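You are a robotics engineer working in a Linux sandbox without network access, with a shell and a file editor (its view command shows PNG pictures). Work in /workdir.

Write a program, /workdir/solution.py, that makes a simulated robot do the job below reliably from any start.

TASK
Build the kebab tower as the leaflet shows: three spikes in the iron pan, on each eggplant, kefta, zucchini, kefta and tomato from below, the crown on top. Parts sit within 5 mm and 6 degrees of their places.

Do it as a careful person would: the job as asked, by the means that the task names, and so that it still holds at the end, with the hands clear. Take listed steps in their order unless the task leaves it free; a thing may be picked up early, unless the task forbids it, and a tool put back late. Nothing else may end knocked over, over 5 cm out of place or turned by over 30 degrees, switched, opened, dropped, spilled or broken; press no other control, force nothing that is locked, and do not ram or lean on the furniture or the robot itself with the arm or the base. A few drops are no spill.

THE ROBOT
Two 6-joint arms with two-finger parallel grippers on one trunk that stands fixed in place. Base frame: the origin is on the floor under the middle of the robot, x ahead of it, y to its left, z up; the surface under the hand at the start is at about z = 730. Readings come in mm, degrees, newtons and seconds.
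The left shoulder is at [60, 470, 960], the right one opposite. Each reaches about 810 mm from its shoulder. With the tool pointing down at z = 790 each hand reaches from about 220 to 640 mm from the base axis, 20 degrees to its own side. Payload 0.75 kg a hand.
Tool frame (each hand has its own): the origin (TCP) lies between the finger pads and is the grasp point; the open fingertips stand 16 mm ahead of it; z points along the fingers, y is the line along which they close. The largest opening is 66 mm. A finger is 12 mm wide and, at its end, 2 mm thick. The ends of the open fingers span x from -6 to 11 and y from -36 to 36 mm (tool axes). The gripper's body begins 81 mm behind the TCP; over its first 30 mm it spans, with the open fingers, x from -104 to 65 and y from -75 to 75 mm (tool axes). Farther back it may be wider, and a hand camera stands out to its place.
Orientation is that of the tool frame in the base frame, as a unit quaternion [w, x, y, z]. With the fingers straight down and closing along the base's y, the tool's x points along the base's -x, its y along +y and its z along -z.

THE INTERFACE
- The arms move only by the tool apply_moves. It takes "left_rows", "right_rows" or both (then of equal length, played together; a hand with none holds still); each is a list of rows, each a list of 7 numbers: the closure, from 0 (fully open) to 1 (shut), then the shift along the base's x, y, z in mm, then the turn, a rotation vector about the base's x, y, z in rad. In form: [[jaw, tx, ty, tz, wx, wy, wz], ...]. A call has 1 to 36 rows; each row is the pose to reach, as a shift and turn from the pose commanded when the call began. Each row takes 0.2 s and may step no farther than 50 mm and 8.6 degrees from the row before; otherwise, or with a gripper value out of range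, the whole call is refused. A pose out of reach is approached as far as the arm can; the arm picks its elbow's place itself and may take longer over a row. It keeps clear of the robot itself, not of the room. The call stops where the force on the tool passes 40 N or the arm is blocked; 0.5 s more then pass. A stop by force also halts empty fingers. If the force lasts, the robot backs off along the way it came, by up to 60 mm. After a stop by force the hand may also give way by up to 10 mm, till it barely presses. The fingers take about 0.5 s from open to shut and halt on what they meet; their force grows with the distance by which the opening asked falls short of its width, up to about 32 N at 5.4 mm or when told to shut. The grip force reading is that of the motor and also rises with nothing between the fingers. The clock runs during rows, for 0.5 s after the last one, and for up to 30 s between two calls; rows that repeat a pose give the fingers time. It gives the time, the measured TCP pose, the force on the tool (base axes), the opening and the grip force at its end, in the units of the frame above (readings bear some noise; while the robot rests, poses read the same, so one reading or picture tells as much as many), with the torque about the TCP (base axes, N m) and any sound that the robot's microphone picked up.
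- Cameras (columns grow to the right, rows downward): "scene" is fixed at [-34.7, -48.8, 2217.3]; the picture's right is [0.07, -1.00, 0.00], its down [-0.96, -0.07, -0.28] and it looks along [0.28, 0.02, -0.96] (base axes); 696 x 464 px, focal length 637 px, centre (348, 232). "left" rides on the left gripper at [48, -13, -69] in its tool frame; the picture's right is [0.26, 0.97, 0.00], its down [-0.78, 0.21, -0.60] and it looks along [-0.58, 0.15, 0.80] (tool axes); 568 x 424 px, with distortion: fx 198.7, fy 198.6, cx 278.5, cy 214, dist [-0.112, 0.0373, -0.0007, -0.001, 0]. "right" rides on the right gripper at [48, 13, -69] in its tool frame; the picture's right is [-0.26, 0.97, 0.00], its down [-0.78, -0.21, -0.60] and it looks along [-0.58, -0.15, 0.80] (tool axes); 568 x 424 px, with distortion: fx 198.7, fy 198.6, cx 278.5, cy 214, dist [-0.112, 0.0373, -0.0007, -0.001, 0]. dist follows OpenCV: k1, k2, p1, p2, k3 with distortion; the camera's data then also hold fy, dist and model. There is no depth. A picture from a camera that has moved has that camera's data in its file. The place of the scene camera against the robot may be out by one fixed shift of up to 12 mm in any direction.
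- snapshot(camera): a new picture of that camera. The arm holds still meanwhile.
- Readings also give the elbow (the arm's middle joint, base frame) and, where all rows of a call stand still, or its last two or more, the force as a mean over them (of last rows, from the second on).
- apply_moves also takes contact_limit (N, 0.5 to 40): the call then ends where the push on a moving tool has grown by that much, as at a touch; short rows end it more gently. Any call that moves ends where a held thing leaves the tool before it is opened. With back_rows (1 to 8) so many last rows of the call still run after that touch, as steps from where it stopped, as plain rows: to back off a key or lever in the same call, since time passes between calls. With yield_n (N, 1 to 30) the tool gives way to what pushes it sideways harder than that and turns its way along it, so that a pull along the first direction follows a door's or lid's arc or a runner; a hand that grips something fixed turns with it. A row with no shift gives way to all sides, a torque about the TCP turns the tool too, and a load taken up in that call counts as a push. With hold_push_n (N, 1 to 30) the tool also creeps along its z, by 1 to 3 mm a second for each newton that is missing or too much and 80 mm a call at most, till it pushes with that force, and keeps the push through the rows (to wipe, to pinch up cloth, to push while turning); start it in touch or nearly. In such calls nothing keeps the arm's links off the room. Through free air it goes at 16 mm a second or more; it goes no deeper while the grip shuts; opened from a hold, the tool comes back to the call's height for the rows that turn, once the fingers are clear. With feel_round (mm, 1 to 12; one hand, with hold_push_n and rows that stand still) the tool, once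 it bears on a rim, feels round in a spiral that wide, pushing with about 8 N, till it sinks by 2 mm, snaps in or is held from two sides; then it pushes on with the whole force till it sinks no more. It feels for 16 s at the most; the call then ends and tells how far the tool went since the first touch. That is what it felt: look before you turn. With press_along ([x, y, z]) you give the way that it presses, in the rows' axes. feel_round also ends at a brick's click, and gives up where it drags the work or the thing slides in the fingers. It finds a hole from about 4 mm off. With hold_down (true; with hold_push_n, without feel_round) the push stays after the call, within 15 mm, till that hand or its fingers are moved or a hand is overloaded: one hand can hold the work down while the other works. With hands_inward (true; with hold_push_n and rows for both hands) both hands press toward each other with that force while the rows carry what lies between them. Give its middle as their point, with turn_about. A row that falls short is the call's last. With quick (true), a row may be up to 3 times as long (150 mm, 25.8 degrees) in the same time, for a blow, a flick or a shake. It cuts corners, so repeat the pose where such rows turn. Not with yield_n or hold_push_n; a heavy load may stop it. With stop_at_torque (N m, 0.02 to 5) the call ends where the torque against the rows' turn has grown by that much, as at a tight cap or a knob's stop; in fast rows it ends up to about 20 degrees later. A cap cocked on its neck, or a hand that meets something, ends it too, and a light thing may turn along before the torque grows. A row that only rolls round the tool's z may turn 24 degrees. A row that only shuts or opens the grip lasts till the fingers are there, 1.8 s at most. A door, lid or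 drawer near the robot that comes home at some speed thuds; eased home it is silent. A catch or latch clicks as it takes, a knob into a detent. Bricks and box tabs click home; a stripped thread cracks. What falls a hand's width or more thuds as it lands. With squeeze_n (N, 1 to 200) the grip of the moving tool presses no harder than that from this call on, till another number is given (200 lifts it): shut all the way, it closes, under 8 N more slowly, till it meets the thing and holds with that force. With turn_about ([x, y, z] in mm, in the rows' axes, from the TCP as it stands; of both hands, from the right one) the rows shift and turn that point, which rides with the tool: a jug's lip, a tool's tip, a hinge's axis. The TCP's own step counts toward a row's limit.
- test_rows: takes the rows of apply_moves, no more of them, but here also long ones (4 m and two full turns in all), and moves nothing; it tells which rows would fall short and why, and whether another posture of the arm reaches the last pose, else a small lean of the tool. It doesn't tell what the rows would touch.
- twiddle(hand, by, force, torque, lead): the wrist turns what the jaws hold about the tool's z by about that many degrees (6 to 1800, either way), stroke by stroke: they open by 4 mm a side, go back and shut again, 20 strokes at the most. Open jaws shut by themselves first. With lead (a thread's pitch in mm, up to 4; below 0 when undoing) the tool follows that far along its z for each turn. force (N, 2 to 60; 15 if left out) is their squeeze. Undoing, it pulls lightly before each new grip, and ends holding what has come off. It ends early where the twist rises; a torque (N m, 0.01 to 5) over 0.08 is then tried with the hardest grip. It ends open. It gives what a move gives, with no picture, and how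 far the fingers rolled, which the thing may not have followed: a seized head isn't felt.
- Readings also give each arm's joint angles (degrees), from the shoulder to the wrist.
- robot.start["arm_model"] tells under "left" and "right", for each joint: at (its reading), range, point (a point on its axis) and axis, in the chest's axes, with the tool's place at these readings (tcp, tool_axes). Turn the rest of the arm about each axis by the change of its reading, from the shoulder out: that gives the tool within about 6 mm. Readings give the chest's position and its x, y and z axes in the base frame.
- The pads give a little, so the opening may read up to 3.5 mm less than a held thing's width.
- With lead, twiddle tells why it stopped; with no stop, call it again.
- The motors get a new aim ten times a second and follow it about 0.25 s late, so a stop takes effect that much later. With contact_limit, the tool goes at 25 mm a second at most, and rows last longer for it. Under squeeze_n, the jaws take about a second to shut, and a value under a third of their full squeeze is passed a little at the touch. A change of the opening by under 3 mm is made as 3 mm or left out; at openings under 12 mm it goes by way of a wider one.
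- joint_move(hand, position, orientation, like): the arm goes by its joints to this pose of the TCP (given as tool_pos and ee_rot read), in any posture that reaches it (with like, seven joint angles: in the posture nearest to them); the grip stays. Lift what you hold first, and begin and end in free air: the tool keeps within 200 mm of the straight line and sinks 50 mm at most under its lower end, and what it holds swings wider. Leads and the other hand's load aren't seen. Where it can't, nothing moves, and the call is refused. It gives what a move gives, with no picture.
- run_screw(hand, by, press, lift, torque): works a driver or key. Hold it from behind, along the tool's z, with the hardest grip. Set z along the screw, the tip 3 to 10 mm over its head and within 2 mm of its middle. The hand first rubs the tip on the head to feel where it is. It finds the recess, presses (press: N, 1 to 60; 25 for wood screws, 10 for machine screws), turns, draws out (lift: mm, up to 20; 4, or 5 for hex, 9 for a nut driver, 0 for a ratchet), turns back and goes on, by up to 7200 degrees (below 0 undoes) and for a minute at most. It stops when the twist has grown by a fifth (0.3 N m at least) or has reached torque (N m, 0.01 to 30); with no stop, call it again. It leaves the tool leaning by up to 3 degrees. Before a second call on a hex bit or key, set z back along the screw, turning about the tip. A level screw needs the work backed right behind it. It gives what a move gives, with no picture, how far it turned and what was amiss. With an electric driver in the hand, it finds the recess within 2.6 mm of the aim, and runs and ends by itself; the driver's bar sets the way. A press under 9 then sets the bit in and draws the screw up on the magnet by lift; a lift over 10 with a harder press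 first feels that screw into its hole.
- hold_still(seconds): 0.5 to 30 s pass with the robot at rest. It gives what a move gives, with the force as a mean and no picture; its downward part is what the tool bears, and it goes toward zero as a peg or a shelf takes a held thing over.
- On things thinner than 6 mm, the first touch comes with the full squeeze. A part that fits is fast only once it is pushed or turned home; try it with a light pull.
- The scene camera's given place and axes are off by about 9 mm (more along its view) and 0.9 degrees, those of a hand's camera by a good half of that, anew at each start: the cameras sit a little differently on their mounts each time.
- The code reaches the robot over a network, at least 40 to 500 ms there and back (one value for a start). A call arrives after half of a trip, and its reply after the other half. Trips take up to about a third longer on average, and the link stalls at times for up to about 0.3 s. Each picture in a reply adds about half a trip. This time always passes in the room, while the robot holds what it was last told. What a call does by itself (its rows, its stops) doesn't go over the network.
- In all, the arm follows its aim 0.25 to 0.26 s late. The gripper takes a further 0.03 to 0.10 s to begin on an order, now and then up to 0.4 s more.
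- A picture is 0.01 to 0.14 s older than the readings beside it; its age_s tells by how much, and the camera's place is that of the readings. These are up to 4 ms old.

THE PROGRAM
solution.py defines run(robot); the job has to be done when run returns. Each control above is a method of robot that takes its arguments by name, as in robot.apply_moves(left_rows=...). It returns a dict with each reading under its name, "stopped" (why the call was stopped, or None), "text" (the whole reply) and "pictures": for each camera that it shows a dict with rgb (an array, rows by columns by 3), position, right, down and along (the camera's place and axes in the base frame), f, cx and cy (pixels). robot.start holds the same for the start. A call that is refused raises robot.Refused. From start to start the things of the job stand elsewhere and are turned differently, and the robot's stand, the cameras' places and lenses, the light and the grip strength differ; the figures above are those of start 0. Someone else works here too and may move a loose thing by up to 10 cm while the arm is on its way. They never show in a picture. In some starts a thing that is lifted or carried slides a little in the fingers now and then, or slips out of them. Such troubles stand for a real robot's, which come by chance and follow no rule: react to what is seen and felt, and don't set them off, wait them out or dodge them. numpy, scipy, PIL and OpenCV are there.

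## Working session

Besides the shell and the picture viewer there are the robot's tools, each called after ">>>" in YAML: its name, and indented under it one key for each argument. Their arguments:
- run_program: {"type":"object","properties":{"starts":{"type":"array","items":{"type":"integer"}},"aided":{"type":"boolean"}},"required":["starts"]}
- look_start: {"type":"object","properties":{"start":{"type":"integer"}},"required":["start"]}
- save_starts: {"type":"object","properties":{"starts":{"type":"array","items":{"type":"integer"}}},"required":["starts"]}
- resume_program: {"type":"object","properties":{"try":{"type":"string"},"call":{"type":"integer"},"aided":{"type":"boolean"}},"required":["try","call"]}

Start 0 reads:
time: 0.0
left_tool_pos: [359.4, 212.7, 1020.9]
left_ee_rot: [-0.006, 0.002, 1.0, 0.006]
left_force: [0.8, -0.2, 0.0]
left_moment: [-0.02, 0.01, 0.0]
left_grip_width: 65.9
left_grip_force: 0.0
left_joint angles: [40.7, 7.7, 0.0, 87.7, -0.1, 85.5, 40.5]
left_elbow: [135.1, 405.1, 1249.0]
right_tool_pos: [281.6, -60.3, 1004.3]
right_ee_rot: [-0.004, -0.003, 1.0, -0.007]
right_force: [0.5, -0.4, 0.2]
right_moment: [-0.02, -0.01, -0.02]
right_grip_width: 65.9
right_grip_force: 0.0
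right_joint angles: [61.6, 22.4, 0.0, 69.7, 0.0, 88.8, 61.3]
right_elbow: [140.9, -320.9, 1214.9]
chest position: [0.0, 0.0, 960.0]
chest axes: [[1.0, 0.0, 0.0], [0.0, 1.0, 0.0], [0.0, 0.0, 1.0]]
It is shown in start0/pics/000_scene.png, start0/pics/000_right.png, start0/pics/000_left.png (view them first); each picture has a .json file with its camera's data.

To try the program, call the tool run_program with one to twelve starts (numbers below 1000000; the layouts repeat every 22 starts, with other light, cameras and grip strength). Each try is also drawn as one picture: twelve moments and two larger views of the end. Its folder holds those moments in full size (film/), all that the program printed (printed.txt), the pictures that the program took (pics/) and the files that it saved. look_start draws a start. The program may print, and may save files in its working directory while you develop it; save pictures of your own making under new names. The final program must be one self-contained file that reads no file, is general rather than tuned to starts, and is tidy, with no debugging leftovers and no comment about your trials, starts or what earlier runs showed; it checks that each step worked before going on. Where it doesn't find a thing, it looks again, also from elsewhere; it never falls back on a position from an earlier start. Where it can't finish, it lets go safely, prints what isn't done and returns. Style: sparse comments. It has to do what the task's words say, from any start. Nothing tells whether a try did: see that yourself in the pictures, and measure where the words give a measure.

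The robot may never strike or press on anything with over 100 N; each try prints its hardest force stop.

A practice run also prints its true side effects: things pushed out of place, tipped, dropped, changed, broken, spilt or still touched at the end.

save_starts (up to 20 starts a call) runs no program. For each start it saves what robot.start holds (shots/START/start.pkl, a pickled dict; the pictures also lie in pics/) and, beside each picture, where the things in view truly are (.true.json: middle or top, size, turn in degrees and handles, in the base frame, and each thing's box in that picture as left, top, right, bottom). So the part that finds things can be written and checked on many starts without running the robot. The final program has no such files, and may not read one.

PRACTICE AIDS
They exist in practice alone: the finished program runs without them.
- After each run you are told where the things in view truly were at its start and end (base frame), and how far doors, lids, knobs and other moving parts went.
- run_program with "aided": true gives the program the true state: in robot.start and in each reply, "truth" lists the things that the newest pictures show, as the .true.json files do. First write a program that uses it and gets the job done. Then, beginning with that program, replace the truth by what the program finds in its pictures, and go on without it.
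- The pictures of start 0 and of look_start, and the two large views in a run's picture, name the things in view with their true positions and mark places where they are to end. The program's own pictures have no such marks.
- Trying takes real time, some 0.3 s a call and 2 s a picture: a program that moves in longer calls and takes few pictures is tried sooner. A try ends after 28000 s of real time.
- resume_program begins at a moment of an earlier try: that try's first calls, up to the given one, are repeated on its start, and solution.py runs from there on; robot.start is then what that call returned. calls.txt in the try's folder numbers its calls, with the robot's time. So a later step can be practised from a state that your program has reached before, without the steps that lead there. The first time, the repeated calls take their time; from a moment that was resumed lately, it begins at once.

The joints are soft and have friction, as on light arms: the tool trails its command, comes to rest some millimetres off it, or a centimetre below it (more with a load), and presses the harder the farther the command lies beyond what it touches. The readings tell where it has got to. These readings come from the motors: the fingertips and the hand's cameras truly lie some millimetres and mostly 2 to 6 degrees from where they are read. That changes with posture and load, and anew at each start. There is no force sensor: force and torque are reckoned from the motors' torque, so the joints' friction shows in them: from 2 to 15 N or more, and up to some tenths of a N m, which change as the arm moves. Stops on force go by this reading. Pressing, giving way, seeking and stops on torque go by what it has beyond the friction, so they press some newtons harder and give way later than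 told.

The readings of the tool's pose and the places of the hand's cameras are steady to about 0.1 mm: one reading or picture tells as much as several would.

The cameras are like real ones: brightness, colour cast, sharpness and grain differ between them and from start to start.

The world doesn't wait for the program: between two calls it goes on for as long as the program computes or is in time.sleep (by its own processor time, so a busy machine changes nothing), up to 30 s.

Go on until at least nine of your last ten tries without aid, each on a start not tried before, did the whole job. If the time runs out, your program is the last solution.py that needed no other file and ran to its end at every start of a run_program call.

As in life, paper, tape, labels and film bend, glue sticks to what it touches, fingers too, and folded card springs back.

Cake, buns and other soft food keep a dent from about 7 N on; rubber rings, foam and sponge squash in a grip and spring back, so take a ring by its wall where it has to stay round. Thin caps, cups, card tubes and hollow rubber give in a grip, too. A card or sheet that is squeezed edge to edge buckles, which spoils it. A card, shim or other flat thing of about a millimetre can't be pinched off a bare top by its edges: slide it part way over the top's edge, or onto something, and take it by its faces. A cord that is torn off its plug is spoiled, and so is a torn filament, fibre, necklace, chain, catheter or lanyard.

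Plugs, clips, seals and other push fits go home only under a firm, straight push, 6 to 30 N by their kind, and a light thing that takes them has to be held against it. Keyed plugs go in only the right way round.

```bash
cd /workdir; ls -laR . | head -50; cat start0/pics/*.json; nproc; free -g; python3 -V; pip list 2>/dev/null
```

```text
.:
total 16
drwxr-xr-x  4 agent agent 4096 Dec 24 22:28 .
drwxr-xr-x 22 root  root  4096 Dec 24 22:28 ..
drwxr-xr-x  2 agent agent 4096 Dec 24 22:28 pics
drwxr-xr-x  3 agent agent 4096 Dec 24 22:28 start0

./pics:
total 8
drwxr-xr-x 2 agent agent 4096 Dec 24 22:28 .
drwxr-xr-x 4 agent agent 4096 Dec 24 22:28 ..

./start0:
total 12
drwxr-xr-x 3 agent agent 4096 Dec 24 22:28 .
drwxr-xr-x 4 agent agent 4096 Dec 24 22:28 ..
drwxr-xr-x 2 agent agent 4096 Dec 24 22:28 pics

./start0/pics:
total 1124
drwxr-xr-x 2 agent agent   4096 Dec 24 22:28 .
drwxr-xr-x 3 agent agent   4096 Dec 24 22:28 ..
-rw-r--r-- 1 agent agent    272 Jan  1  1970 000_left.json
-rw-r--r-- 1 agent agent 323617 Jan  1  1970 000_left.png
-rw-r--r-- 1 agent agent    275 Jan  1  1970 000_right.json
-rw-r--r-- 1 agent agent 335983 Jan  1  1970 000_right.png
-rw-r--r-- 1 agent agent    195 Jan  1  1970 000_scene.json
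-rw-r--r-- 1 agent agent 460309 Jan  1  1970 000_scene.png
{"position": [311.4, 198.4, 1090.4], "right": [-0.2524, 0.9676, 0.0148], "down": [0.7841, 0.1955, 0.589], "along": [0.567, 0.1603, -0.8079], "f": 198.7, "cx": 278.5, "cy": 214.0, "fy": 198.6, "dist": [-0.112, 0.0373, -0.0007, -0.001, 0], "model": "radial", "age_s": 0.119}{"position": [234.3, -46.4, 1074.6], "right": [0.2526, 0.9674, -0.0154], "down": [0.7813, -0.1945, 0.5931], "along": [0.5708, -0.1618, -0.805], "f": 198.7, "cx": 278.5, "cy": 214.0, "fy": 198.6, "dist": [-0.112, 0.0373, -0.0007, -0.001, 0], "model": "radial", "age_s": 0.104}{"position": [-34.7, -48.8, 2217.3], "right": [0.0693, -0.9976, 0.0], "down": [-0.9583, -0.0666, -0.2779], "along": [0.2772, 0.0193, -0.9606], "f": 637.4, "cx": 348.0, "cy": 232.0, "age_s": 0.12}2
               total        used        free      shared  buff/cache   available
Mem:               3           0           3           0           0           3
Swap:              0           0           0
Python 3.13.15
```

View /workdir/start0/pics/000_scene.png

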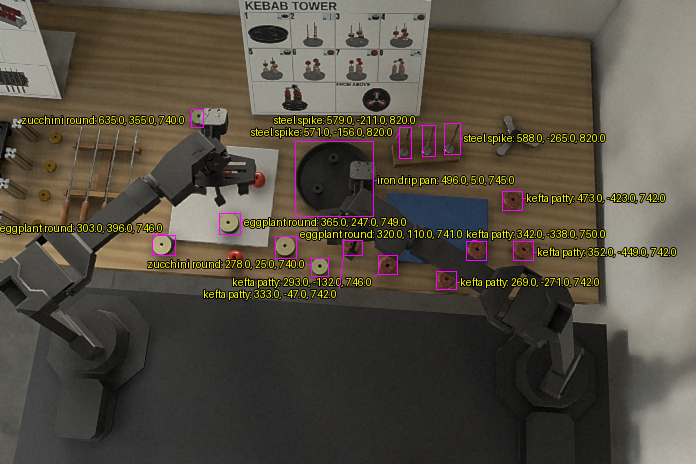

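View /workdir/start0/pics/000_right.png

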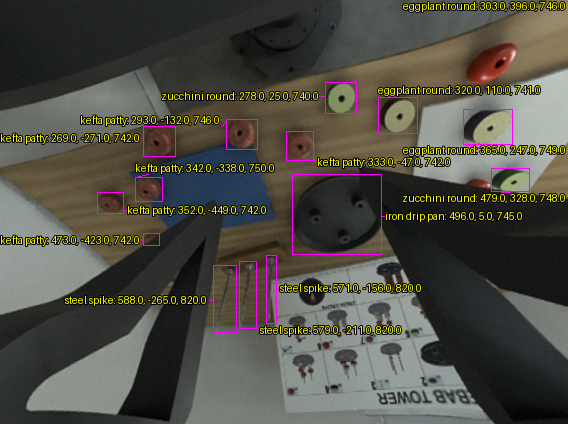

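View /workdir/start0/pics/000_left.png

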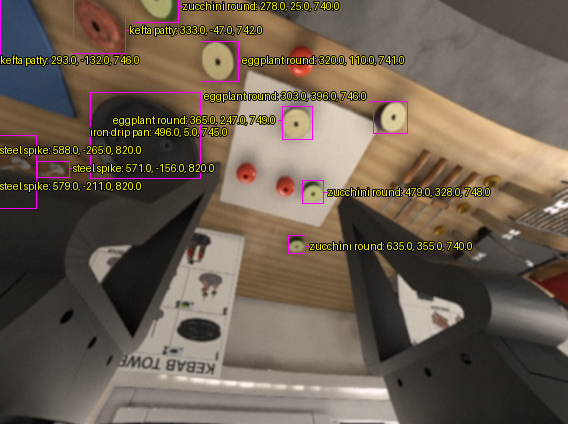

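>>> save_starts:
  starts: [0,1,2,3,4,5,6,7,8,9,10,11,12,13,14,15,16,17,18,19]

```text
shots/0: start.pkl, pics/000_scene.true.json, pics/000_right.true.json, pics/000_left.true.json
shots/1: start.pkl, pics/000_scene.true.json, pics/000_right.true.json, pics/000_left.true.json
shots/2: start.pkl, pics/000_scene.true.json, pics/000_right.true.json, pics/000_left.true.json
shots/3: start.pkl, pics/000_scene.true.json, pics/000_right.true.json, pics/000_left.true.json
shots/4: start.pkl, pics/000_scene.true.json, pics/000_right.true.json, pics/000_left.true.json
shots/5: start.pkl, pics/000_scene.true.json, pics/000_right.true.json, pics/000_left.true.json
shots/6: start.pkl, pics/000_scene.true.json, pics/000_right.true.json, pics/000_left.true.json
shots/7: start.pkl, pics/000_scene.true.json, pics/000_right.true.json, pics/000_left.true.json
shots/8: start.pkl, pics/000_scene.true.json, pics/000_right.true.json, pics/000_left.true.json
shots/9: start.pkl, pics/000_scene.true.json, pics/000_right.true.json, pics/000_left.true.json
shots/10: start.pkl, pics/000_scene.true.json, pics/000_right.true.json, pics/000_left.true.json
shots/11: start.pkl, pics/000_scene.true.json, pics/000_right.true.json, pics/000_left.true.json
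shots/12: start.pkl, pics/000_scene.true.json, pics/000_right.true.json, pics/000_left.true.json
shots/13: start.pkl, pics/000_scene.true.json, pics/000_right.true.json, pics/000_left.true.json
shots/14: start.pkl, pics/000_scene.true.json, pics/000_right.true.json, pics/000_left.true.json
shots/15: start.pkl, pics/000_scene.true.json, pics/000_right.true.json, pics/000_left.true.json
shots/16: start.pkl, pics/000_scene.true.json, pics/000_right.true.json, pics/000_left.true.json
shots/17: start.pkl, pics/000_scene.true.json, pics/000_right.true.json, pics/000_left.true.json
shots/18: start.pkl, pics/000_scene.true.json, pics/000_right.true.json, pics/000_left.true.json
shots/19: start.pkl, pics/000_scene.true.json, pics/000_right.true.json, pics/000_left.true.json
```

```bash
cd /workdir; ls -R shots | head -40; cat shots/0/pics/*scene*.true.json; python3 -c "
import numpy, scipy, cv2, PIL; print(numpy.__version__, scipy.__version__, cv2.__version__, PIL.__version__)"; python3 -c "import torch" ; python3 -c "import sklearn"; python3 -c "import matplotlib"; which gcc g++
```

```text
shots:
0
1
10
11
12
13
14
15
16
17
18
19
2
3
4
5
6
7
8
9

shots/0:
pics
start.pkl

shots/0/pics:
000_left.json
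000_left.png
000_left.true.json
000_right.json
000_right.png
000_right.true.json
000_scene.json
000_scene.png
000_scene.true.json

shots/1:
pics
start.pkl
{"time_s": 0.0, "things": [{"name": "iron drip pan", "centre": [496.0, 5.0, 745.0], "size": [192.0, 192.0, 30.0], "yaw": -81.0, "tilt": 0, "foot_top_z": [730.0, 760.0], "box": [295, 141, 373, 216]}, {"name": "steel spike", "centre": [571.0, -156.0, 820.0], "size": [22.0, 22.0, 172.0], "yaw": -81.0, "tilt": 0, "foot_top_z": [734.0, 906.0], "box": [399, 127, 411, 158]}, {"name": "steel spike", "centre": [579.0, -211.0, 820.0], "size": [22.0, 22.0, 172.0], "yaw": -81.0, "tilt": 0, "foot_top_z": [734.0, 906.0], "box": [422, 125, 435, 156]}, {"name": "steel spike", "centre": [588.0, -265.0, 820.0], "size": [22.0, 22.0, 172.0], "yaw": -81.0, "tilt": 0, "foot_top_z": [734.0, 906.0], "box": [444, 123, 460, 154]}, {"name": "eggplant round", "centre": [303.0, 396.0, 746.0], "size": [47.0, 47.0, 22.0], "yaw": 58.0, "tilt": 13, "foot_top_z": [728.0, 763.0], "box": [152, 235, 175, 255]}, {"name": "eggplant round", "centre": [320.0, 110.0, 741.0], "size": [47.0, 47.0, 22.0], "yaw": -89.0, "tilt": 0, "foot_top_z": [730.0, 752.0], "box": [275, 236, 296, 258]}, {"name": "eggplant round", "centre": [365.0, 247.0, 749.0], "size": [47.0, 47.0, 22.0], "yaw": 28.0, "tilt": 0, "foot_top_z": [738.0, 760.0], "box": [219, 213, 240, 234]}, {"name": "kefta patty", "centre": [293.0, -132.0, 746.0], "size": [44.0, 44.0, 24.0], "yaw": 128.0, "tilt": 20, "foot_top_z": [725.0, 768.0], "box": [378, 255, 397, 274]}, {"name": "kefta patty", "centre": [352.0, -449.0, 742.0], "size": [44.0, 44.0, 24.0], "yaw": 75.0, "tilt": 0, "foot_top_z": [730.0, 754.0], "box": [513, 241, 533, 260]}, {"name": "kefta patty", "centre": [333.0, -47.0, 742.0], "size": [44.0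, 44.0, 24.0], "yaw": -134.0, "tilt": 0, "foot_top_z": [730.0, 754.0], "box": [343, 240, 362, 255]}, {"name": "zucchini round", "centre": [479.0, 328.0, 748.0], "size": [40.0, 40.0, 20.0], "yaw": -91.0, "tilt": 0, "foot_top_z": [738.0, 758.0]}, {"name": "zucchini round", "centre": [635.0, 355.0, 740.0], "size": [40.0, 40.0, 20.0], "yaw": -5.0, "tilt": 0, "foot_top_z": [730.0, 750.0], "box": [191, 109, 203, 127]}, {"name": "zucchini round", "centre": [278.0, 25.0, 740.0], "size": [40.0, 40.0, 20.0], "yaw": 161.0, "tilt": 0, "foot_top_z": [730.0, 750.0], "box": [311, 258, 328, 276]}, {"name": "kefta patty", "centre": [269.0, -271.0, 742.0], "size": [44.0, 44.0, 24.0], "yaw": 27.0, "tilt": 0, "foot_top_z": [730.0, 754.0], "box": [436, 271, 456, 289]}, {"name": "kefta patty", "centre": [473.0, -423.0, 742.0], "size": [44.0, 44.0, 24.0], "yaw": -164.0, "tilt": 0, "foot_top_z": [730.0, 754.0], "box": [502, 191, 522, 210]}, {"name": "kefta patty", "centre": [342.0, -338.0, 750.0], "size": [44.0, 44.0, 24.0], "yaw": -169.0, "tilt": 0, "foot_top_z": [738.0, 762.0], "box": [466, 241, 486, 260]}]}2.3.5 1.16.1 4.12.0 12.3.0Traceback (most recent call last):
  File "<string>", line 1, in <module>
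    import torch
ModuleNotFoundError: No module named 'torch'
Traceback (most recent call last):
  File "<string>", line 1, in <module>
    import sklearn
ModuleNotFoundError: No module named 'sklearn'
Traceback (most recent call last):
  File "<string>", line 1, in <module>
    import matplotlib
ModuleNotFoundError: No module named 'matplotlib'
which: no gcc in (/usr/local/sbin:/usr/local/bin:/usr/sbin:/usr/bin:/sbin:/bin)
which: no g++ in (/usr/local/sbin:/usr/local/bin:/usr/sbin:/usr/bin:/sbin:/bin)
```

```bash
cd /workdir; python3 -c "
import pickle, json
d=pickle.load(open('shots/0/start.pkl','rb'))
for k,v in d.items():
    if k=='pictures':
        for c,p in v.items(): print(c,{a:(b.shape if hasattr(b,'shape') else b) for a,b in p.items()})
    else: print(k,repr(v))
for s in range(20):
    seen={}
    for c in ['scene','left','right']:
        t=json.load(open(f'shots/{s}/pics/000_{c}.true.json'))
        for th in t['things']:
            seen[(th['name'],tuple(th['centre']))]=th
    print('START',s)
    for k,th in sorted(seen.items()):
        print('  ',th['name'],th['centre'],th['size'],th['yaw'],th['tilt'],th['foot_top_z'],{a:b for a,b in th.items() if a not in ['name','centre','size','yaw','tilt','foot_top_z','box']}) if s<3 else None
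"

```

```text
stopped None
text 'time: 0.0\nleft_tool_pos: [359.4, 212.7, 1020.9]\nleft_ee_rot: [-0.006, 0.002, 1.0, 0.006]\nleft_force: [0.8, -0.2, 0.0]\nleft_moment: [-0.02, 0.01, 0.0]\nleft_grip_width: 65.9\nleft_grip_force: 0.0\nleft_joint angles: [40.7, 7.7, 0.0, 87.7, -0.1, 85.5, 40.5]\nleft_elbow: [135.1, 405.1, 1249.0]\nright_tool_pos: [281.6, -60.3, 1004.3]\nright_ee_rot: [-0.004, -0.003, 1.0, -0.007]\nright_force: [0.5, -0.4, 0.2]\nright_moment: [-0.02, -0.01, -0.02]\nright_grip_width: 65.9\nright_grip_force: 0.0\nright_joint angles: [61.6, 22.4, 0.0, 69.7, 0.0, 88.8, 61.3]\nright_elbow: [140.9, -320.9, 1214.9]\nchest position: [0.0, 0.0, 960.0]\nchest axes: [[1.0, 0.0, 0.0], [0.0, 1.0, 0.0], [0.0, 0.0, 1.0]]'
time 0.0
left_tool_pos [359.4, 212.7, 1020.9]
left_ee_rot [-0.006, 0.002, 1.0, 0.006]
left_force [0.8, -0.2, 0.0]
left_moment [-0.02, 0.01, 0.0]
left_grip_width 65.9
left_grip_force 0.0
left_joint angles [40.7, 7.7, 0.0, 87.7, -0.1, 85.5, 40.5]
left_elbow [135.1, 405.1, 1249.0]
right_tool_pos [281.6, -60.3, 1004.3]
right_ee_rot [-0.004, -0.003, 1.0, -0.007]
right_force [0.5, -0.4, 0.2]
right_moment [-0.02, -0.01, -0.02]
right_grip_width 65.9
right_grip_force 0.0
right_joint angles [61.6, 22.4, 0.0, 69.7, 0.0, 88.8, 61.3]
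right_elbow [140.9, -320.9, 1214.9]
chest position [0.0, 0.0, 960.0]
chest axes [[1.0, 0.0, 0.0], [0.0, 1.0, 0.0], [0.0, 0.0, 1.0]]
scene {'position': (3,), 'right': (3,), 'down': (3,), 'along': (3,), 'f': 637.4, 'cx': 348.0, 'cy': 232.0, 'age_s': 0.12, 'rgb': (464, 696, 3)}
right {'position': (3,), 'right': (3,), 'down': (3,), 'along': (3,), 'f': 198.7, 'cx': 278.5, 'cy': 214.0, 'fy': 198.6, 'dist': (5,), 'model': 'radial', 'age_s': 0.104, 'rgb': (424, 568, 3)}
left {'position': (3,), 'right': (3,), 'down': (3,), 'along': (3,), 'f': 198.7, 'cx': 278.5, 'cy': 214.0, 'fy': 198.6, 'dist': (5,), 'model': 'radial', 'age_s': 0.119, 'rgb': (424, 568, 3)}
arm_model {'left': {'at': [40.72, 7.74, 0.0, 87.72, -0.05, 85.52, 40.51], 'range': [[-175.0, 175.0], [-104.0, 70.0], [0.0, 0.0], [2.0, 178.0], [-175.0, 175.0], [-105.0, 126.0], [-175.0, 175.0]], 'point': [[60.0, 470.0, -48.1], [60.0, 470.0, 0.0], [60.0, 470.0, 0.0], [135.3, 405.1, 289.2], [286.2, 275.3, 270.2], [361.7, 210.3, 260.7], [360.4, 211.6, 156.0]], 'axis': [[0.0, 0.0, -1.0], [0.6524, 0.7579, 0.0], [0.0, 0.0, 0.0], [0.6524, 0.7579, 0.0], [-0.7544, 0.6494, 0.0952], [0.6525, 0.7578, 0.0009], [0.0124, -0.0119, 0.9999]], 'slides': [False, False, False, False, False, False, False], 'tcp': [359.3, 212.7, 61.0], 'tool_axes': [[-0.9999, 0.003, 0.0116], [0.0031, 0.9999, 0.0119], [-0.0116, 0.0119, -0.9999]]}, 'right': {'at': [61.58, 22.4, 0.0, 69.68, 0.01, 88.85, 61.27], 'range': [[-175.0, 175.0], [-104.0, 70.0], [0.0, 0.0], [2.0, 178.0], [-175.0, 175.0], [-105.0, 126.0], [-175.0, 175.0]], 'point': [[60.0, -470.0, -48.0], [60.0, -470.0, 0.0], [60.0, -470.0, 0.0], [140.6, -321.0, 254.7], [235.7, -145.3, 247.4], [283.3, -57.4, 243.8], [282.5, -58.8, 139.1]], 'axis': [[0.0, 0.0, 1.0], [-0.8795, 0.4759, 0.0], [0.0, 0.0, 0.0], [-0.8795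, 0.4759, 0.0], [0.4756, 0.8789, -0.0363], [-0.8795, 0.4759, 0.0002], [-0.0079, -0.0141, -0.9999]], 'slides': [False, False, False, False, False, False, False], 'tcp': [281.8, -60.2, 44.1], 'tool_axes': [[-1.0, -0.0045, 0.0072], [-0.0046, 0.9999, -0.014], [-0.0071, -0.0141, -0.9999]]}}
START 0
   eggplant round [303.0, 396.0, 746.0] [47.0, 47.0, 22.0] 58.0 13 [728.0, 763.0] {}
   eggplant round [320.0, 110.0, 741.0] [47.0, 47.0, 22.0] -89.0 0 [730.0, 752.0] {}
   eggplant round [365.0, 247.0, 749.0] [47.0, 47.0, 22.0] 28.0 0 [738.0, 760.0] {}
   iron drip pan [496.0, 5.0, 745.0] [192.0, 192.0, 30.0] -81.0 0 [730.0, 760.0] {}
   kefta patty [269.0, -271.0, 742.0] [44.0, 44.0, 24.0] 27.0 0 [730.0, 754.0] {}
   kefta patty [293.0, -132.0, 746.0] [44.0, 44.0, 24.0] 128.0 20 [725.0, 768.0] {}
   kefta patty [333.0, -47.0, 742.0] [44.0, 44.0, 24.0] -134.0 0 [730.0, 754.0] {}
   kefta patty [342.0, -338.0, 750.0] [44.0, 44.0, 24.0] -169.0 0 [738.0, 762.0] {}
   kefta patty [352.0, -449.0, 742.0] [44.0, 44.0, 24.0] 75.0 0 [730.0, 754.0] {}
   kefta patty [473.0, -423.0, 742.0] [44.0, 44.0, 24.0] -164.0 0 [730.0, 754.0] {}
   steel spike [571.0, -156.0, 820.0] [22.0, 22.0, 172.0] -81.0 0 [734.0, 906.0] {}
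   steel spike [579.0, -211.0, 820.0] [22.0, 22.0, 172.0] -81.0 0 [734.0, 906.0] {}
   steel spike [588.0, -265.0, 820.0] [22.0, 22.0, 172.0] -81.0 0 [734.0, 906.0] {}
   zucchini round [278.0, 25.0, 740.0] [40.0, 40.0, 20.0] 161.0 0 [730.0, 750.0] {}
   zucchini round [479.0, 328.0, 748.0] [40.0, 40.0, 20.0] -91.0 0 [738.0, 758.0] {}
   zucchini round [635.0, 355.0, 740.0] [40.0, 40.0, 20.0] -5.0 0 [730.0, 750.0] {}
START 1
   eggplant round [273.0, 401.0, 741.0] [47.0, 47.0, 22.0] -132.0 0 [730.0, 752.0] {}
   eggplant round [366.0, 238.0, 749.0] [47.0, 47.0, 22.0] 97.0 0 [738.0, 760.0] {}
   eggplant round [536.0, 263.0, 749.0] [47.0, 47.0, 22.0] 41.0 0 [738.0, 760.0] {}
   iron drip pan [479.0, 25.0, 745.0] [192.0, 192.0, 30.0] -89.0 0 [730.0, 760.0] {}
   kefta patty [293.0, 2.0, 742.0] [44.0, 44.0, 24.0] 11.0 0 [730.0, 754.0] {}
   kefta patty [322.0, -67.0, 742.0] [44.0, 44.0, 24.0] -77.0 0 [730.0, 754.0] {}
   kefta patty [364.0, -460.0, 742.0] [44.0, 44.0, 24.0] -84.0 0 [730.0, 754.0] {}
   kefta patty [429.0, -313.0, 750.0] [44.0, 44.0, 24.0] -3.0 0 [738.0, 762.0] {}
   kefta patty [465.0, -440.0, 742.0] [44.0, 44.0, 24.0] -145.0 0 [730.0, 754.0] {}
   kefta patty [711.0, -238.0, 742.0] [44.0, 44.0, 24.0] 138.0 0 [730.0, 754.0] {}
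   steel spike [527.0, -248.0, 820.0] [22.0, 22.0, 172.0] -99.0 0 [734.0, 906.0] {}
   steel spike [535.0, -193.0, 820.0] [22.0, 22.0, 172.0] -99.0 0 [734.0, 906.0] {}
   steel spike [543.0, -139.0, 820.0] [22.0, 22.0, 172.0] -99.0 0 [734.0, 906.0] {}
   zucchini round [270.0, 238.0, 740.0] [40.0, 40.0, 20.0] -172.0 0 [730.0, 750.0] {}
   zucchini round [323.0, 87.0, 740.0] [40.0, 40.0, 20.0] 173.0 0 [730.0, 750.0] {}
   zucchini round [682.0, 311.0, 740.0] [40.0, 40.0, 20.0] -46.0 0 [730.0, 750.0] {}
START 2
   eggplant round [326.0, 174.0, 741.0] [47.0, 47.0, 22.0] 4.0 0 [730.0, 752.0] {}
   eggplant round [330.0, -21.0, 741.0] [47.0, 47.0, 22.0] 43.0 0 [730.0, 752.0] {}
   eggplant round [420.0, 223.0, 749.0] [47.0, 47.0, 22.0] -175.0 0 [738.0, 760.0] {}
   iron drip pan [480.0, 10.0, 745.0] [192.0, 192.0, 30.0] -90.0 0 [730.0, 760.0] {}
   kefta patty [267.0, -184.0, 742.0] [44.0, 44.0, 24.0] 81.0 0 [730.0, 754.0] {}
   kefta patty [297.0, -273.0, 748.0] [44.0, 44.0, 24.0] 151.0 25 [724.0, 771.0] {}
   kefta patty [327.0, 71.0, 742.0] [44.0, 44.0, 24.0] 97.0 0 [730.0, 754.0] {}
   kefta patty [396.0, -384.0, 746.0] [44.0, 44.0, 24.0] -4.0 16 [728.0, 764.0] {}
   kefta patty [481.0, -370.0, 747.0] [44.0, 44.0, 24.0] -95.0 23 [725.0, 770.0] {}
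   kefta patty [484.0, -271.0, 747.0] [44.0, 44.0, 24.0] 155.0 24 [725.0, 770.0] {}
   small tomato [287.0, 429.0, 745.0] [38.0, 38.0, 30.0] 158.0 0 [730.0, 760.0] {}
   steel spike [560.0, -202.0, 820.0] [22.0, 22.0, 172.0] -98.0 0 [734.0, 906.0] {}
   steel spike [567.0, -148.0, 820.0] [22.0, 22.0, 172.0] -98.0 0 [734.0, 906.0] {}
   zucchini round [473.0, 440.0, 740.0] [40.0, 40.0, 20.0] 77.0 0 [730.0, 750.0] {}
   zucchini round [497.0, 269.0, 748.0] [40.0, 40.0, 20.0] 28.0 0 [738.0, 758.0] {}
   zucchini round [635.0, 98.0, 740.0] [40.0, 40.0, 20.0] -109.0 0 [730.0, 750.0] {}
START 3
START 4
START 5
START 6
START 7
START 8
START 9
START 10
START 11
START 12
START 13
START 14
START 15
START 16
START 17
START 18
START 19
```

```bash
cd /workdir; mkdir -p v; python3 -c "
import cv2, numpy as np
im=cv2.imread('shots/0/pics/000_scene.png')
cv2.imwrite('v/a.png',cv2.resize(im[0:310,130:610],None,fx=3,fy=3,interpolation=cv2.INTER_CUBIC))
ims=[cv2.imread(f'shots/{s}/pics/000_scene.png') for s in range(1,7)]
cv2.imwrite('v/b.png',np.vstack([np.hstack(ims[i:i+2]) for i in (0,2,4)]))
"
```

```text
(no output)
```

View /workdir/v/a.png

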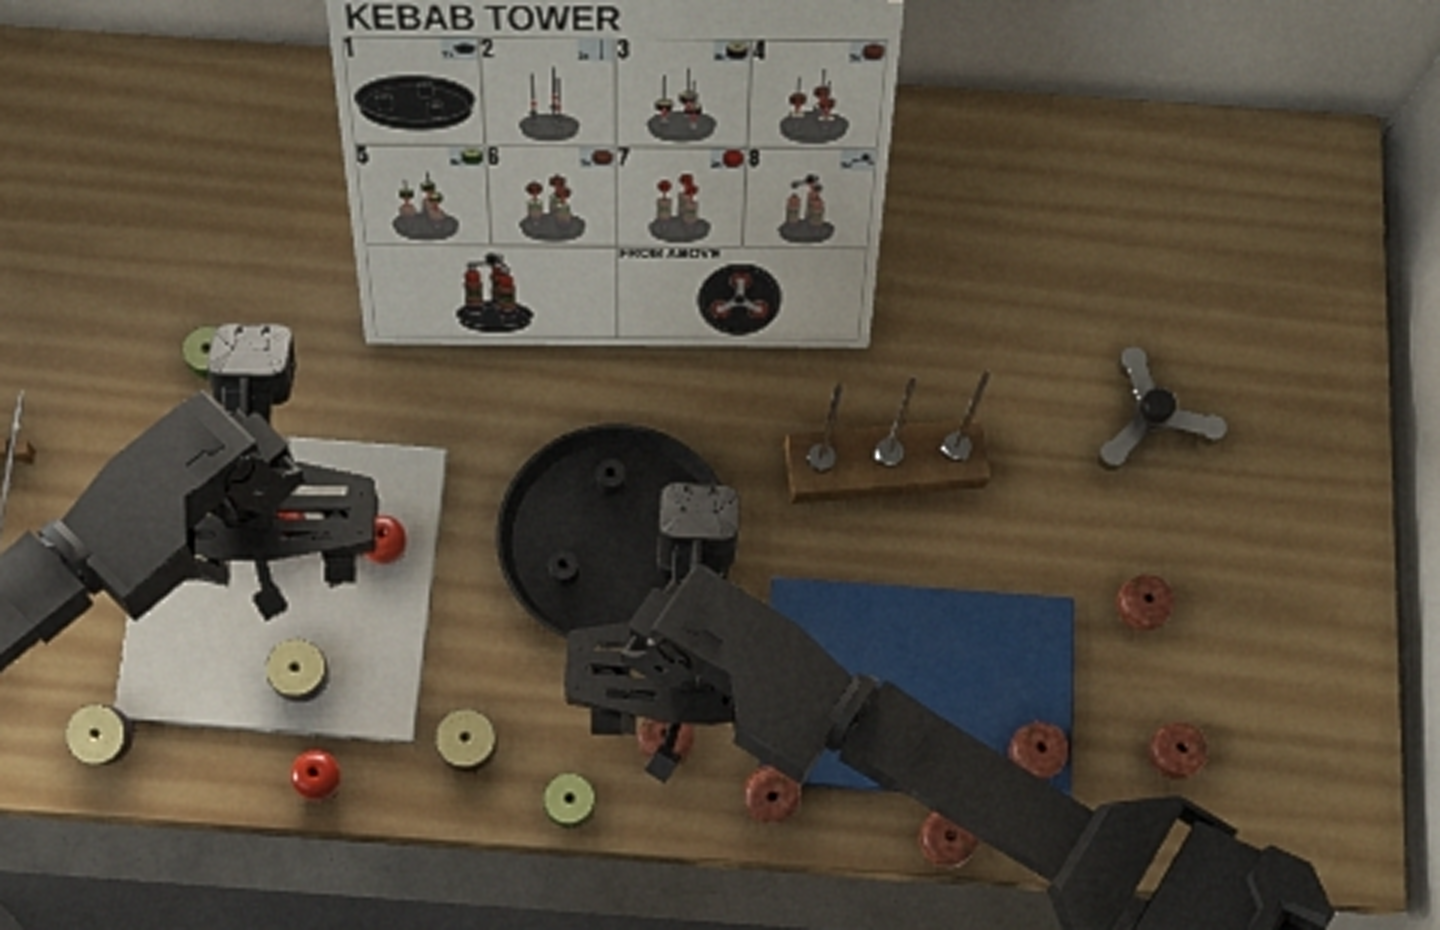

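View /workdir/v/b.png

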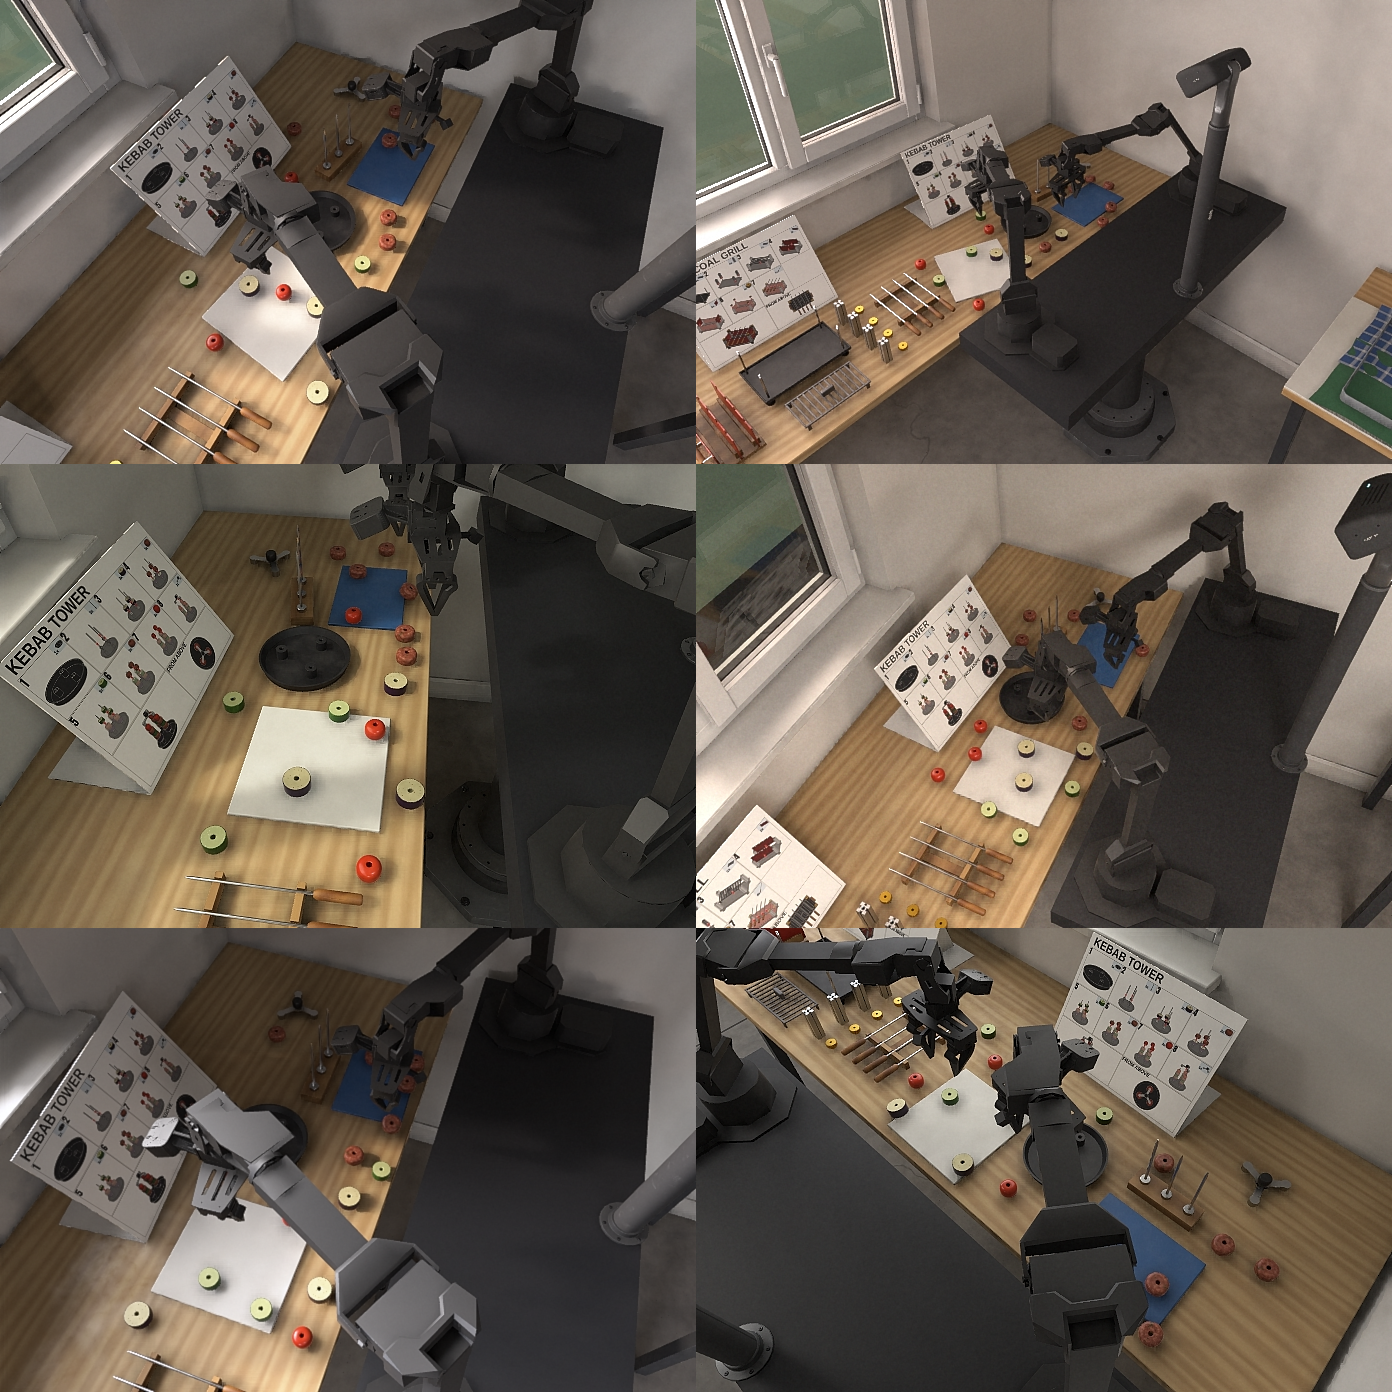

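```bash
cd /workdir; python3 -c "
import cv2, numpy as np
ims=[cv2.imread(f'shots/{s}/pics/000_scene.png') for s in range(7,19)]
cv2.imwrite('v/a.png',np.vstack([np.hstack(ims[i:i+2]) for i in (0,2,4)]))
cv2.imwrite('v/b.png',np.vstack([np.hstack(ims[i:i+2]) for i in (6,8,10)]))
import json,pickle
for s in range(20):
    seen={}
    for c in ['scene','left','right']:
        t=json.load(open(f'shots/{s}/pics/000_{c}.true.json'))
        for th in t['things']:
            seen[(th['name'],tuple(th['centre']))]=th
    d=pickle.load(open(f'shots/{s}/start.pkl','rb'))
    print(s,'cam',d['pictures']['scene']['position'],d['pictures']['scene']['f'],'chest',d['chest position'],d['left_tool_pos'],d['right_tool_pos'], d['arm_model']['left']['point'][1], d['pictures']['left']['f'],d['pictures']['left']['rgb'].shape)
    print('    ',' '.join(k[0].split()[0][:3]+':%d,%d'%(k[1][0],k[1][1])+('t%d'%th['tilt'] if th['tilt'] else '')+('y%d'%th['yaw'] if 'pan' in k[0] or 'crown' in k[0] else '') for k,th in sorted(seen.items())))
"
```

```text
0 cam [ -34.7  -48.8 2217.3] 637.4 chest [0.0, 0.0, 960.0] [359.4, 212.7, 1020.9] [281.6, -60.3, 1004.3] [60.0, 470.0, 0.0] 198.7 (424, 568, 3)
     egg:303,396t13 egg:320,110 egg:365,247 iro:496,5y-81 kef:269,-271 kef:293,-132t20 kef:333,-47 kef:342,-338 kef:352,-449 kef:473,-423 ste:571,-156 ste:579,-211 ste:588,-265 zuc:278,25 zuc:479,328 zuc:635,355
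1 cam [ 107.7  542.5 1697.6] 434.5 chest [-0.0, 0.1, 960.1] [414.5, 263.9, 999.0] [279.6, -70.6, 1036.6] [60.0, 470.0, 0.0] 198.7 (424, 568, 3)
     egg:273,401 egg:366,238 egg:536,263 iro:479,25y-89 kef:293,2 kef:322,-67 kef:364,-460 kef:429,-313 kef:465,-440 kef:711,-238 ste:527,-248 ste:535,-193 ste:543,-139 zuc:270,238 zuc:323,87 zuc:682,311
2 cam [-847.2 1358.6 2213.3] 637.4 chest [0.1, 0.1, 960.1] [375.8, 279.8, 1007.1] [287.0, -1.6, 939.2] [60.0, 470.0, 0.0] 198.7 (424, 568, 3)
     egg:326,174 egg:330,-21 egg:420,223 iro:480,10y-90 kef:267,-184 kef:297,-273t25 kef:327,71 kef:396,-384t16 kef:481,-370t23 kef:484,-271t24 sma:287,429 ste:560,-202 ste:567,-148 zuc:473,440 zuc:497,269 zuc:635,98
3 cam [ 358.7  794.  1475. ] 514.2 chest [0.1, 0.1, 960.0] [317.8, 154.8, 1031.5] [385.0, -160.2, 976.1] [60.0, 470.0, 0.0] 198.7 (424, 568, 3)
     egg:317,312 egg:358,58 egg:506,318 iro:553,5y-94 kef:340,-28 kef:347,-257t25 kef:347,-103 kef:416,-452 kef:479,-324 kef:544,-418 ste:587,-142 ste:598,-196 ste:608,-250 zuc:459,151 zuc:614,434 zuc:666,147
4 cam [ -50.2 1068.9 2160.3] 637.4 chest [0.1, 0.1, 960.0] [331.0, 255.3, 1060.9] [279.7, -66.6, 940.4] [60.0, 470.0, 0.0] 198.7 (424, 568, 3)
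     egg:292,129t9 egg:397,289 egg:438,190 iro:505,15y-98 kef:276,-300 kef:326,-50 kef:342,44 kef:531,-358 kef:637,-186 kef:664,-299 ste:548,-203 ste:548,-148 ste:549,-258 zuc:276,250 zuc:338,431 zuc:443,397t16
5 cam [ 166.9  582.3 1738.4] 534.2 chest [0.1, -0.1, 960.1] [410.0, 275.6, 1052.3] [279.7, -67.2, 941.5] [60.0, 470.0, 0.0] 198.7 (424, 568, 3)
     egg:301,281 egg:313,74 egg:603,438 iro:539,-3y-86 kef:279,-335 kef:282,-262 kef:282,-138t23 kef:337,-30 kef:384,-319 kef:645,-316 ste:486,-172 ste:488,-227 ste:491,-282 zuc:269,-13 zuc:390,354 zuc:508,333
6 cam [ -35.7 -489.4 1700.6] 503.9 chest [0.0, -0.1, 959.8] [340.8, 88.7, 1027.0] [313.5, -162.7, 1045.2] [60.0, 470.0, 0.0] 198.7 (424, 568, 3)
     egg:304,56 egg:308,292t14 egg:484,81 iro:480,-90y-90 kef:287,-465t15 kef:305,-183 kef:369,-419 kef:530,-469 kef:542,-560 kef:612,-267 ste:538,-266 ste:539,-321 ste:540,-376 zuc:416,226 zuc:628,-84 zuc:643,328
7 cam [ 358.8  513.3 1711.5] 484.5 chest [-0.0, 0.1, 960.1] [320.7, 147.3, 1010.6] [269.3, -102.8, 1067.9] [60.0, 470.0, 0.0] 198.7 (424, 568, 3)
     egg:347,-93 egg:395,251 egg:619,255t16 iro:521,-24y-89 kef:350,-188 kef:352,-368 kef:483,-197 kef:501,-397 kef:520,-494 kef:679,-180 ste:569,-202 ste:582,-255 ste:595,-308 zuc:365,351t14 zuc:371,40 zuc:458,115
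8 cam [ 131.5  838.7 1946.8] 637.4 chest [-0.0, -0.0, 960.0] [365.0, 202.0, 1014.7] [269.0, -104.7, 1059.4] [60.0, 470.0, 0.0] 198.7 (424, 568, 3)
     egg:313,7 egg:321,265 egg:655,297 iro:471,-37y-84 kef:274,-378t22 kef:292,-166t25 kef:390,-197 kef:437,-394 kef:587,-363 kef:721,-442 ste:506,-297 ste:512,-243 ste:518,-188 zuc:275,-72 zuc:445,311 zuc:518,393
9 cam [ -95.7  206.  1700.2] 577.4 chest [0.1, -0.2, 959.9] [339.2, 93.9, 998.7] [318.0, -153.3, 1037.2] [60.0, 470.0, 0.0] 198.7 (424, 568, 3)
     egg:272,37 egg:432,61 egg:510,221 iro:492,-95y-95 kef:291,-390t18 kef:308,-160 kef:383,-294 kef:421,-438 kef:448,-566 kef:667,-262 ste:568,-272 ste:573,-327 ste:578,-382 zuc:265,154 zuc:270,230 zuc:305,-49
10 cam [ 226.   101.6 1904.7] 419.9 chest [0.0, 0.0, 960.0] [320.5, 148.8, 1063.6] [337.6, -100.5, 940.3] [60.0, 470.0, 0.0] 198.7 (424, 568, 3)
     egg:294,136t20 egg:297,407 egg:583,244 iro:464,-1y-96 kef:270,-202 kef:302,-447 kef:307,-15 kef:360,-348 kef:497,-419 kef:736,-228 ste:528,-300 ste:532,-245 ste:536,-190 zuc:376,324 zuc:450,323 zuc:488,251
11 cam [-169.7  784.5 2269.7] 637.4 chest [-0.0, -0.2, 959.8] [354.8, 277.0, 1028.4] [397.3, -123.7, 968.0] [60.0, 470.0, 0.0] 198.7 (424, 568, 3)
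     egg:388,139 egg:507,290 egg:623,378 iro:432,-33y177 kef:327,-417 kef:415,-429t20 kef:522,-181 kef:595,4 kef:630,-130 kef:670,-304 sma:507,388 ste:595,-310 ste:595,-255 ste:595,-200 zuc:390,222 zuc:583,205
12 cam [ -98.  1164.2 2142.7] 637.4 chest [0.0, 0.0, 960.1] [328.2, 130.6, 1010.9] [332.6, -116.5, 982.7] [60.0, 470.0, 0.0] 198.7 (424, 568, 3)
     egg:353,217 egg:365,439 egg:510,219 iro:499,19y-91 kef:281,-145t22 kef:290,-409 kef:354,-274 kef:405,-401 kef:506,-430 kef:649,-219 ste:543,-137 ste:551,-192 ste:558,-246 zuc:318,65 zuc:358,308 zuc:485,399t15
13 cam [ 103.  -122.3 1821.8] 568.3 chest [0.0, 0.0, 959.9] [360.1, 211.5, 1023.8] [345.1, -69.2, 963.9] [60.0, 470.0, 0.0] 198.7 (424, 568, 3)
     egg:277,109 egg:384,203 egg:480,429 iro:522,6y-90 kef:275,-94 kef:317,-208t20 kef:354,-406 kef:419,-273 kef:450,-427 kef:685,-279 ste:545,-260 ste:545,-205 ste:545,-150 zuc:461,242 zuc:551,261 zuc:565,348t24
14 cam [ 148.7  502.4 1594.4] 458.4 chest [-0.0, 0.0, 960.1] [405.3, 203.5, 992.3] [271.8, -96.8, 1062.6] [60.0, 470.0, 0.0] 198.7 (424, 568, 3)
     egg:307,170 egg:404,270 egg:487,123 iro:515,-36y-89 kef:361,-87 kef:365,-257 kef:392,-445 kef:398,-177 kef:671,-351 kef:688,-258 ste:569,-342 ste:572,-287 ste:575,-232 zuc:383,384 zuc:524,383 zuc:649,165
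15 cam [ 177.9  832.2 1851.4] 637.4 chest [-0.0, 0.1, 959.7] [348.0, 231.4, 1019.7] [283.6, -50.8, 1065.2] [60.0, 470.0, 0.0] 198.7 (424, 568, 3)
     egg:322,176 egg:676,94 egg:693,395 iro:530,-40y-90 kef:327,-163 kef:377,-263 kef:382,-490 kef:397,-366 kef:491,-480 kef:506,-282 ste:616,-304 ste:626,-250 ste:635,-196 zuc:423,97 zuc:560,243 zuc:682,170
16 cam [-141.4 1116.  2084.2] 637.4 chest [0.0, -0.0, 960.0] [374.0, 185.3, 1005.8] [315.2, -159.0, 1064.0] [60.0, 470.0, 0.0] 198.7 (424, 568, 3)
     egg:353,126t18 egg:474,158 egg:561,315 iro:405,-28y-176 kef:332,-172t17 kef:351,-495 kef:395,-372 kef:426,-288 kef:577,-334 kef:695,-269 ste:575,-134 ste:582,-188 ste:589,-243 zuc:364,247 zuc:499,392 zuc:675,181
17 cam [ 102.5 1065.3 1571.9] 637.4 chest [-0.0, 0.1, 960.0] [308.9, 172.0, 1051.3] [337.7, -99.4, 1037.1] [60.0, 470.0, 0.0] 198.7 (424, 568, 3)
     egg:334,299 egg:405,215 egg:453,109 iro:585,-42y174 kef:314,-338 kef:366,-505 kef:392,-272 kef:420,-47 kef:449,-496 kef:477,-366 ste:624,-199 ste:636,-253 ste:648,-307 zuc:344,380 zuc:610,342t21 zuc:650,128
18 cam [ 161.4  538.2 1708.6] 508.2 chest [0.2, -0.0, 960.2] [310.6, 167.3, 1056.6] [340.0, -91.0, 1002.4] [60.0, 470.0, 0.0] 198.7 (424, 568, 3)
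     egg:286,310 egg:412,431 egg:625,296 iro:454,13y2 kef:327,-331 kef:328,-249 kef:341,-452 kef:462,-470 kef:471,-132 kef:495,-362t25 ste:575,-162 ste:594,-213 ste:613,-265 zuc:302,62 zuc:505,435 zuc:627,383
19 cam [  36.7  576.3 2015.5] 637.4 chest [-0.1, -0.0, 960.1] [402.5, 211.2, 996.8] [322.5, -143.3, 1011.5] [60.0, 470.0, 0.0] 198.7 (424, 568, 3)
     egg:290,151t11 egg:323,75 egg:624,239 iro:480,-90y-90 kef:276,-346 kef:340,-547 kef:443,-543 kef:449,-226 kef:451,-295 kef:623,-118 ste:588,-388 ste:596,-333 ste:605,-279 zuc:320,-47 zuc:497,55 zuc:604,104
```

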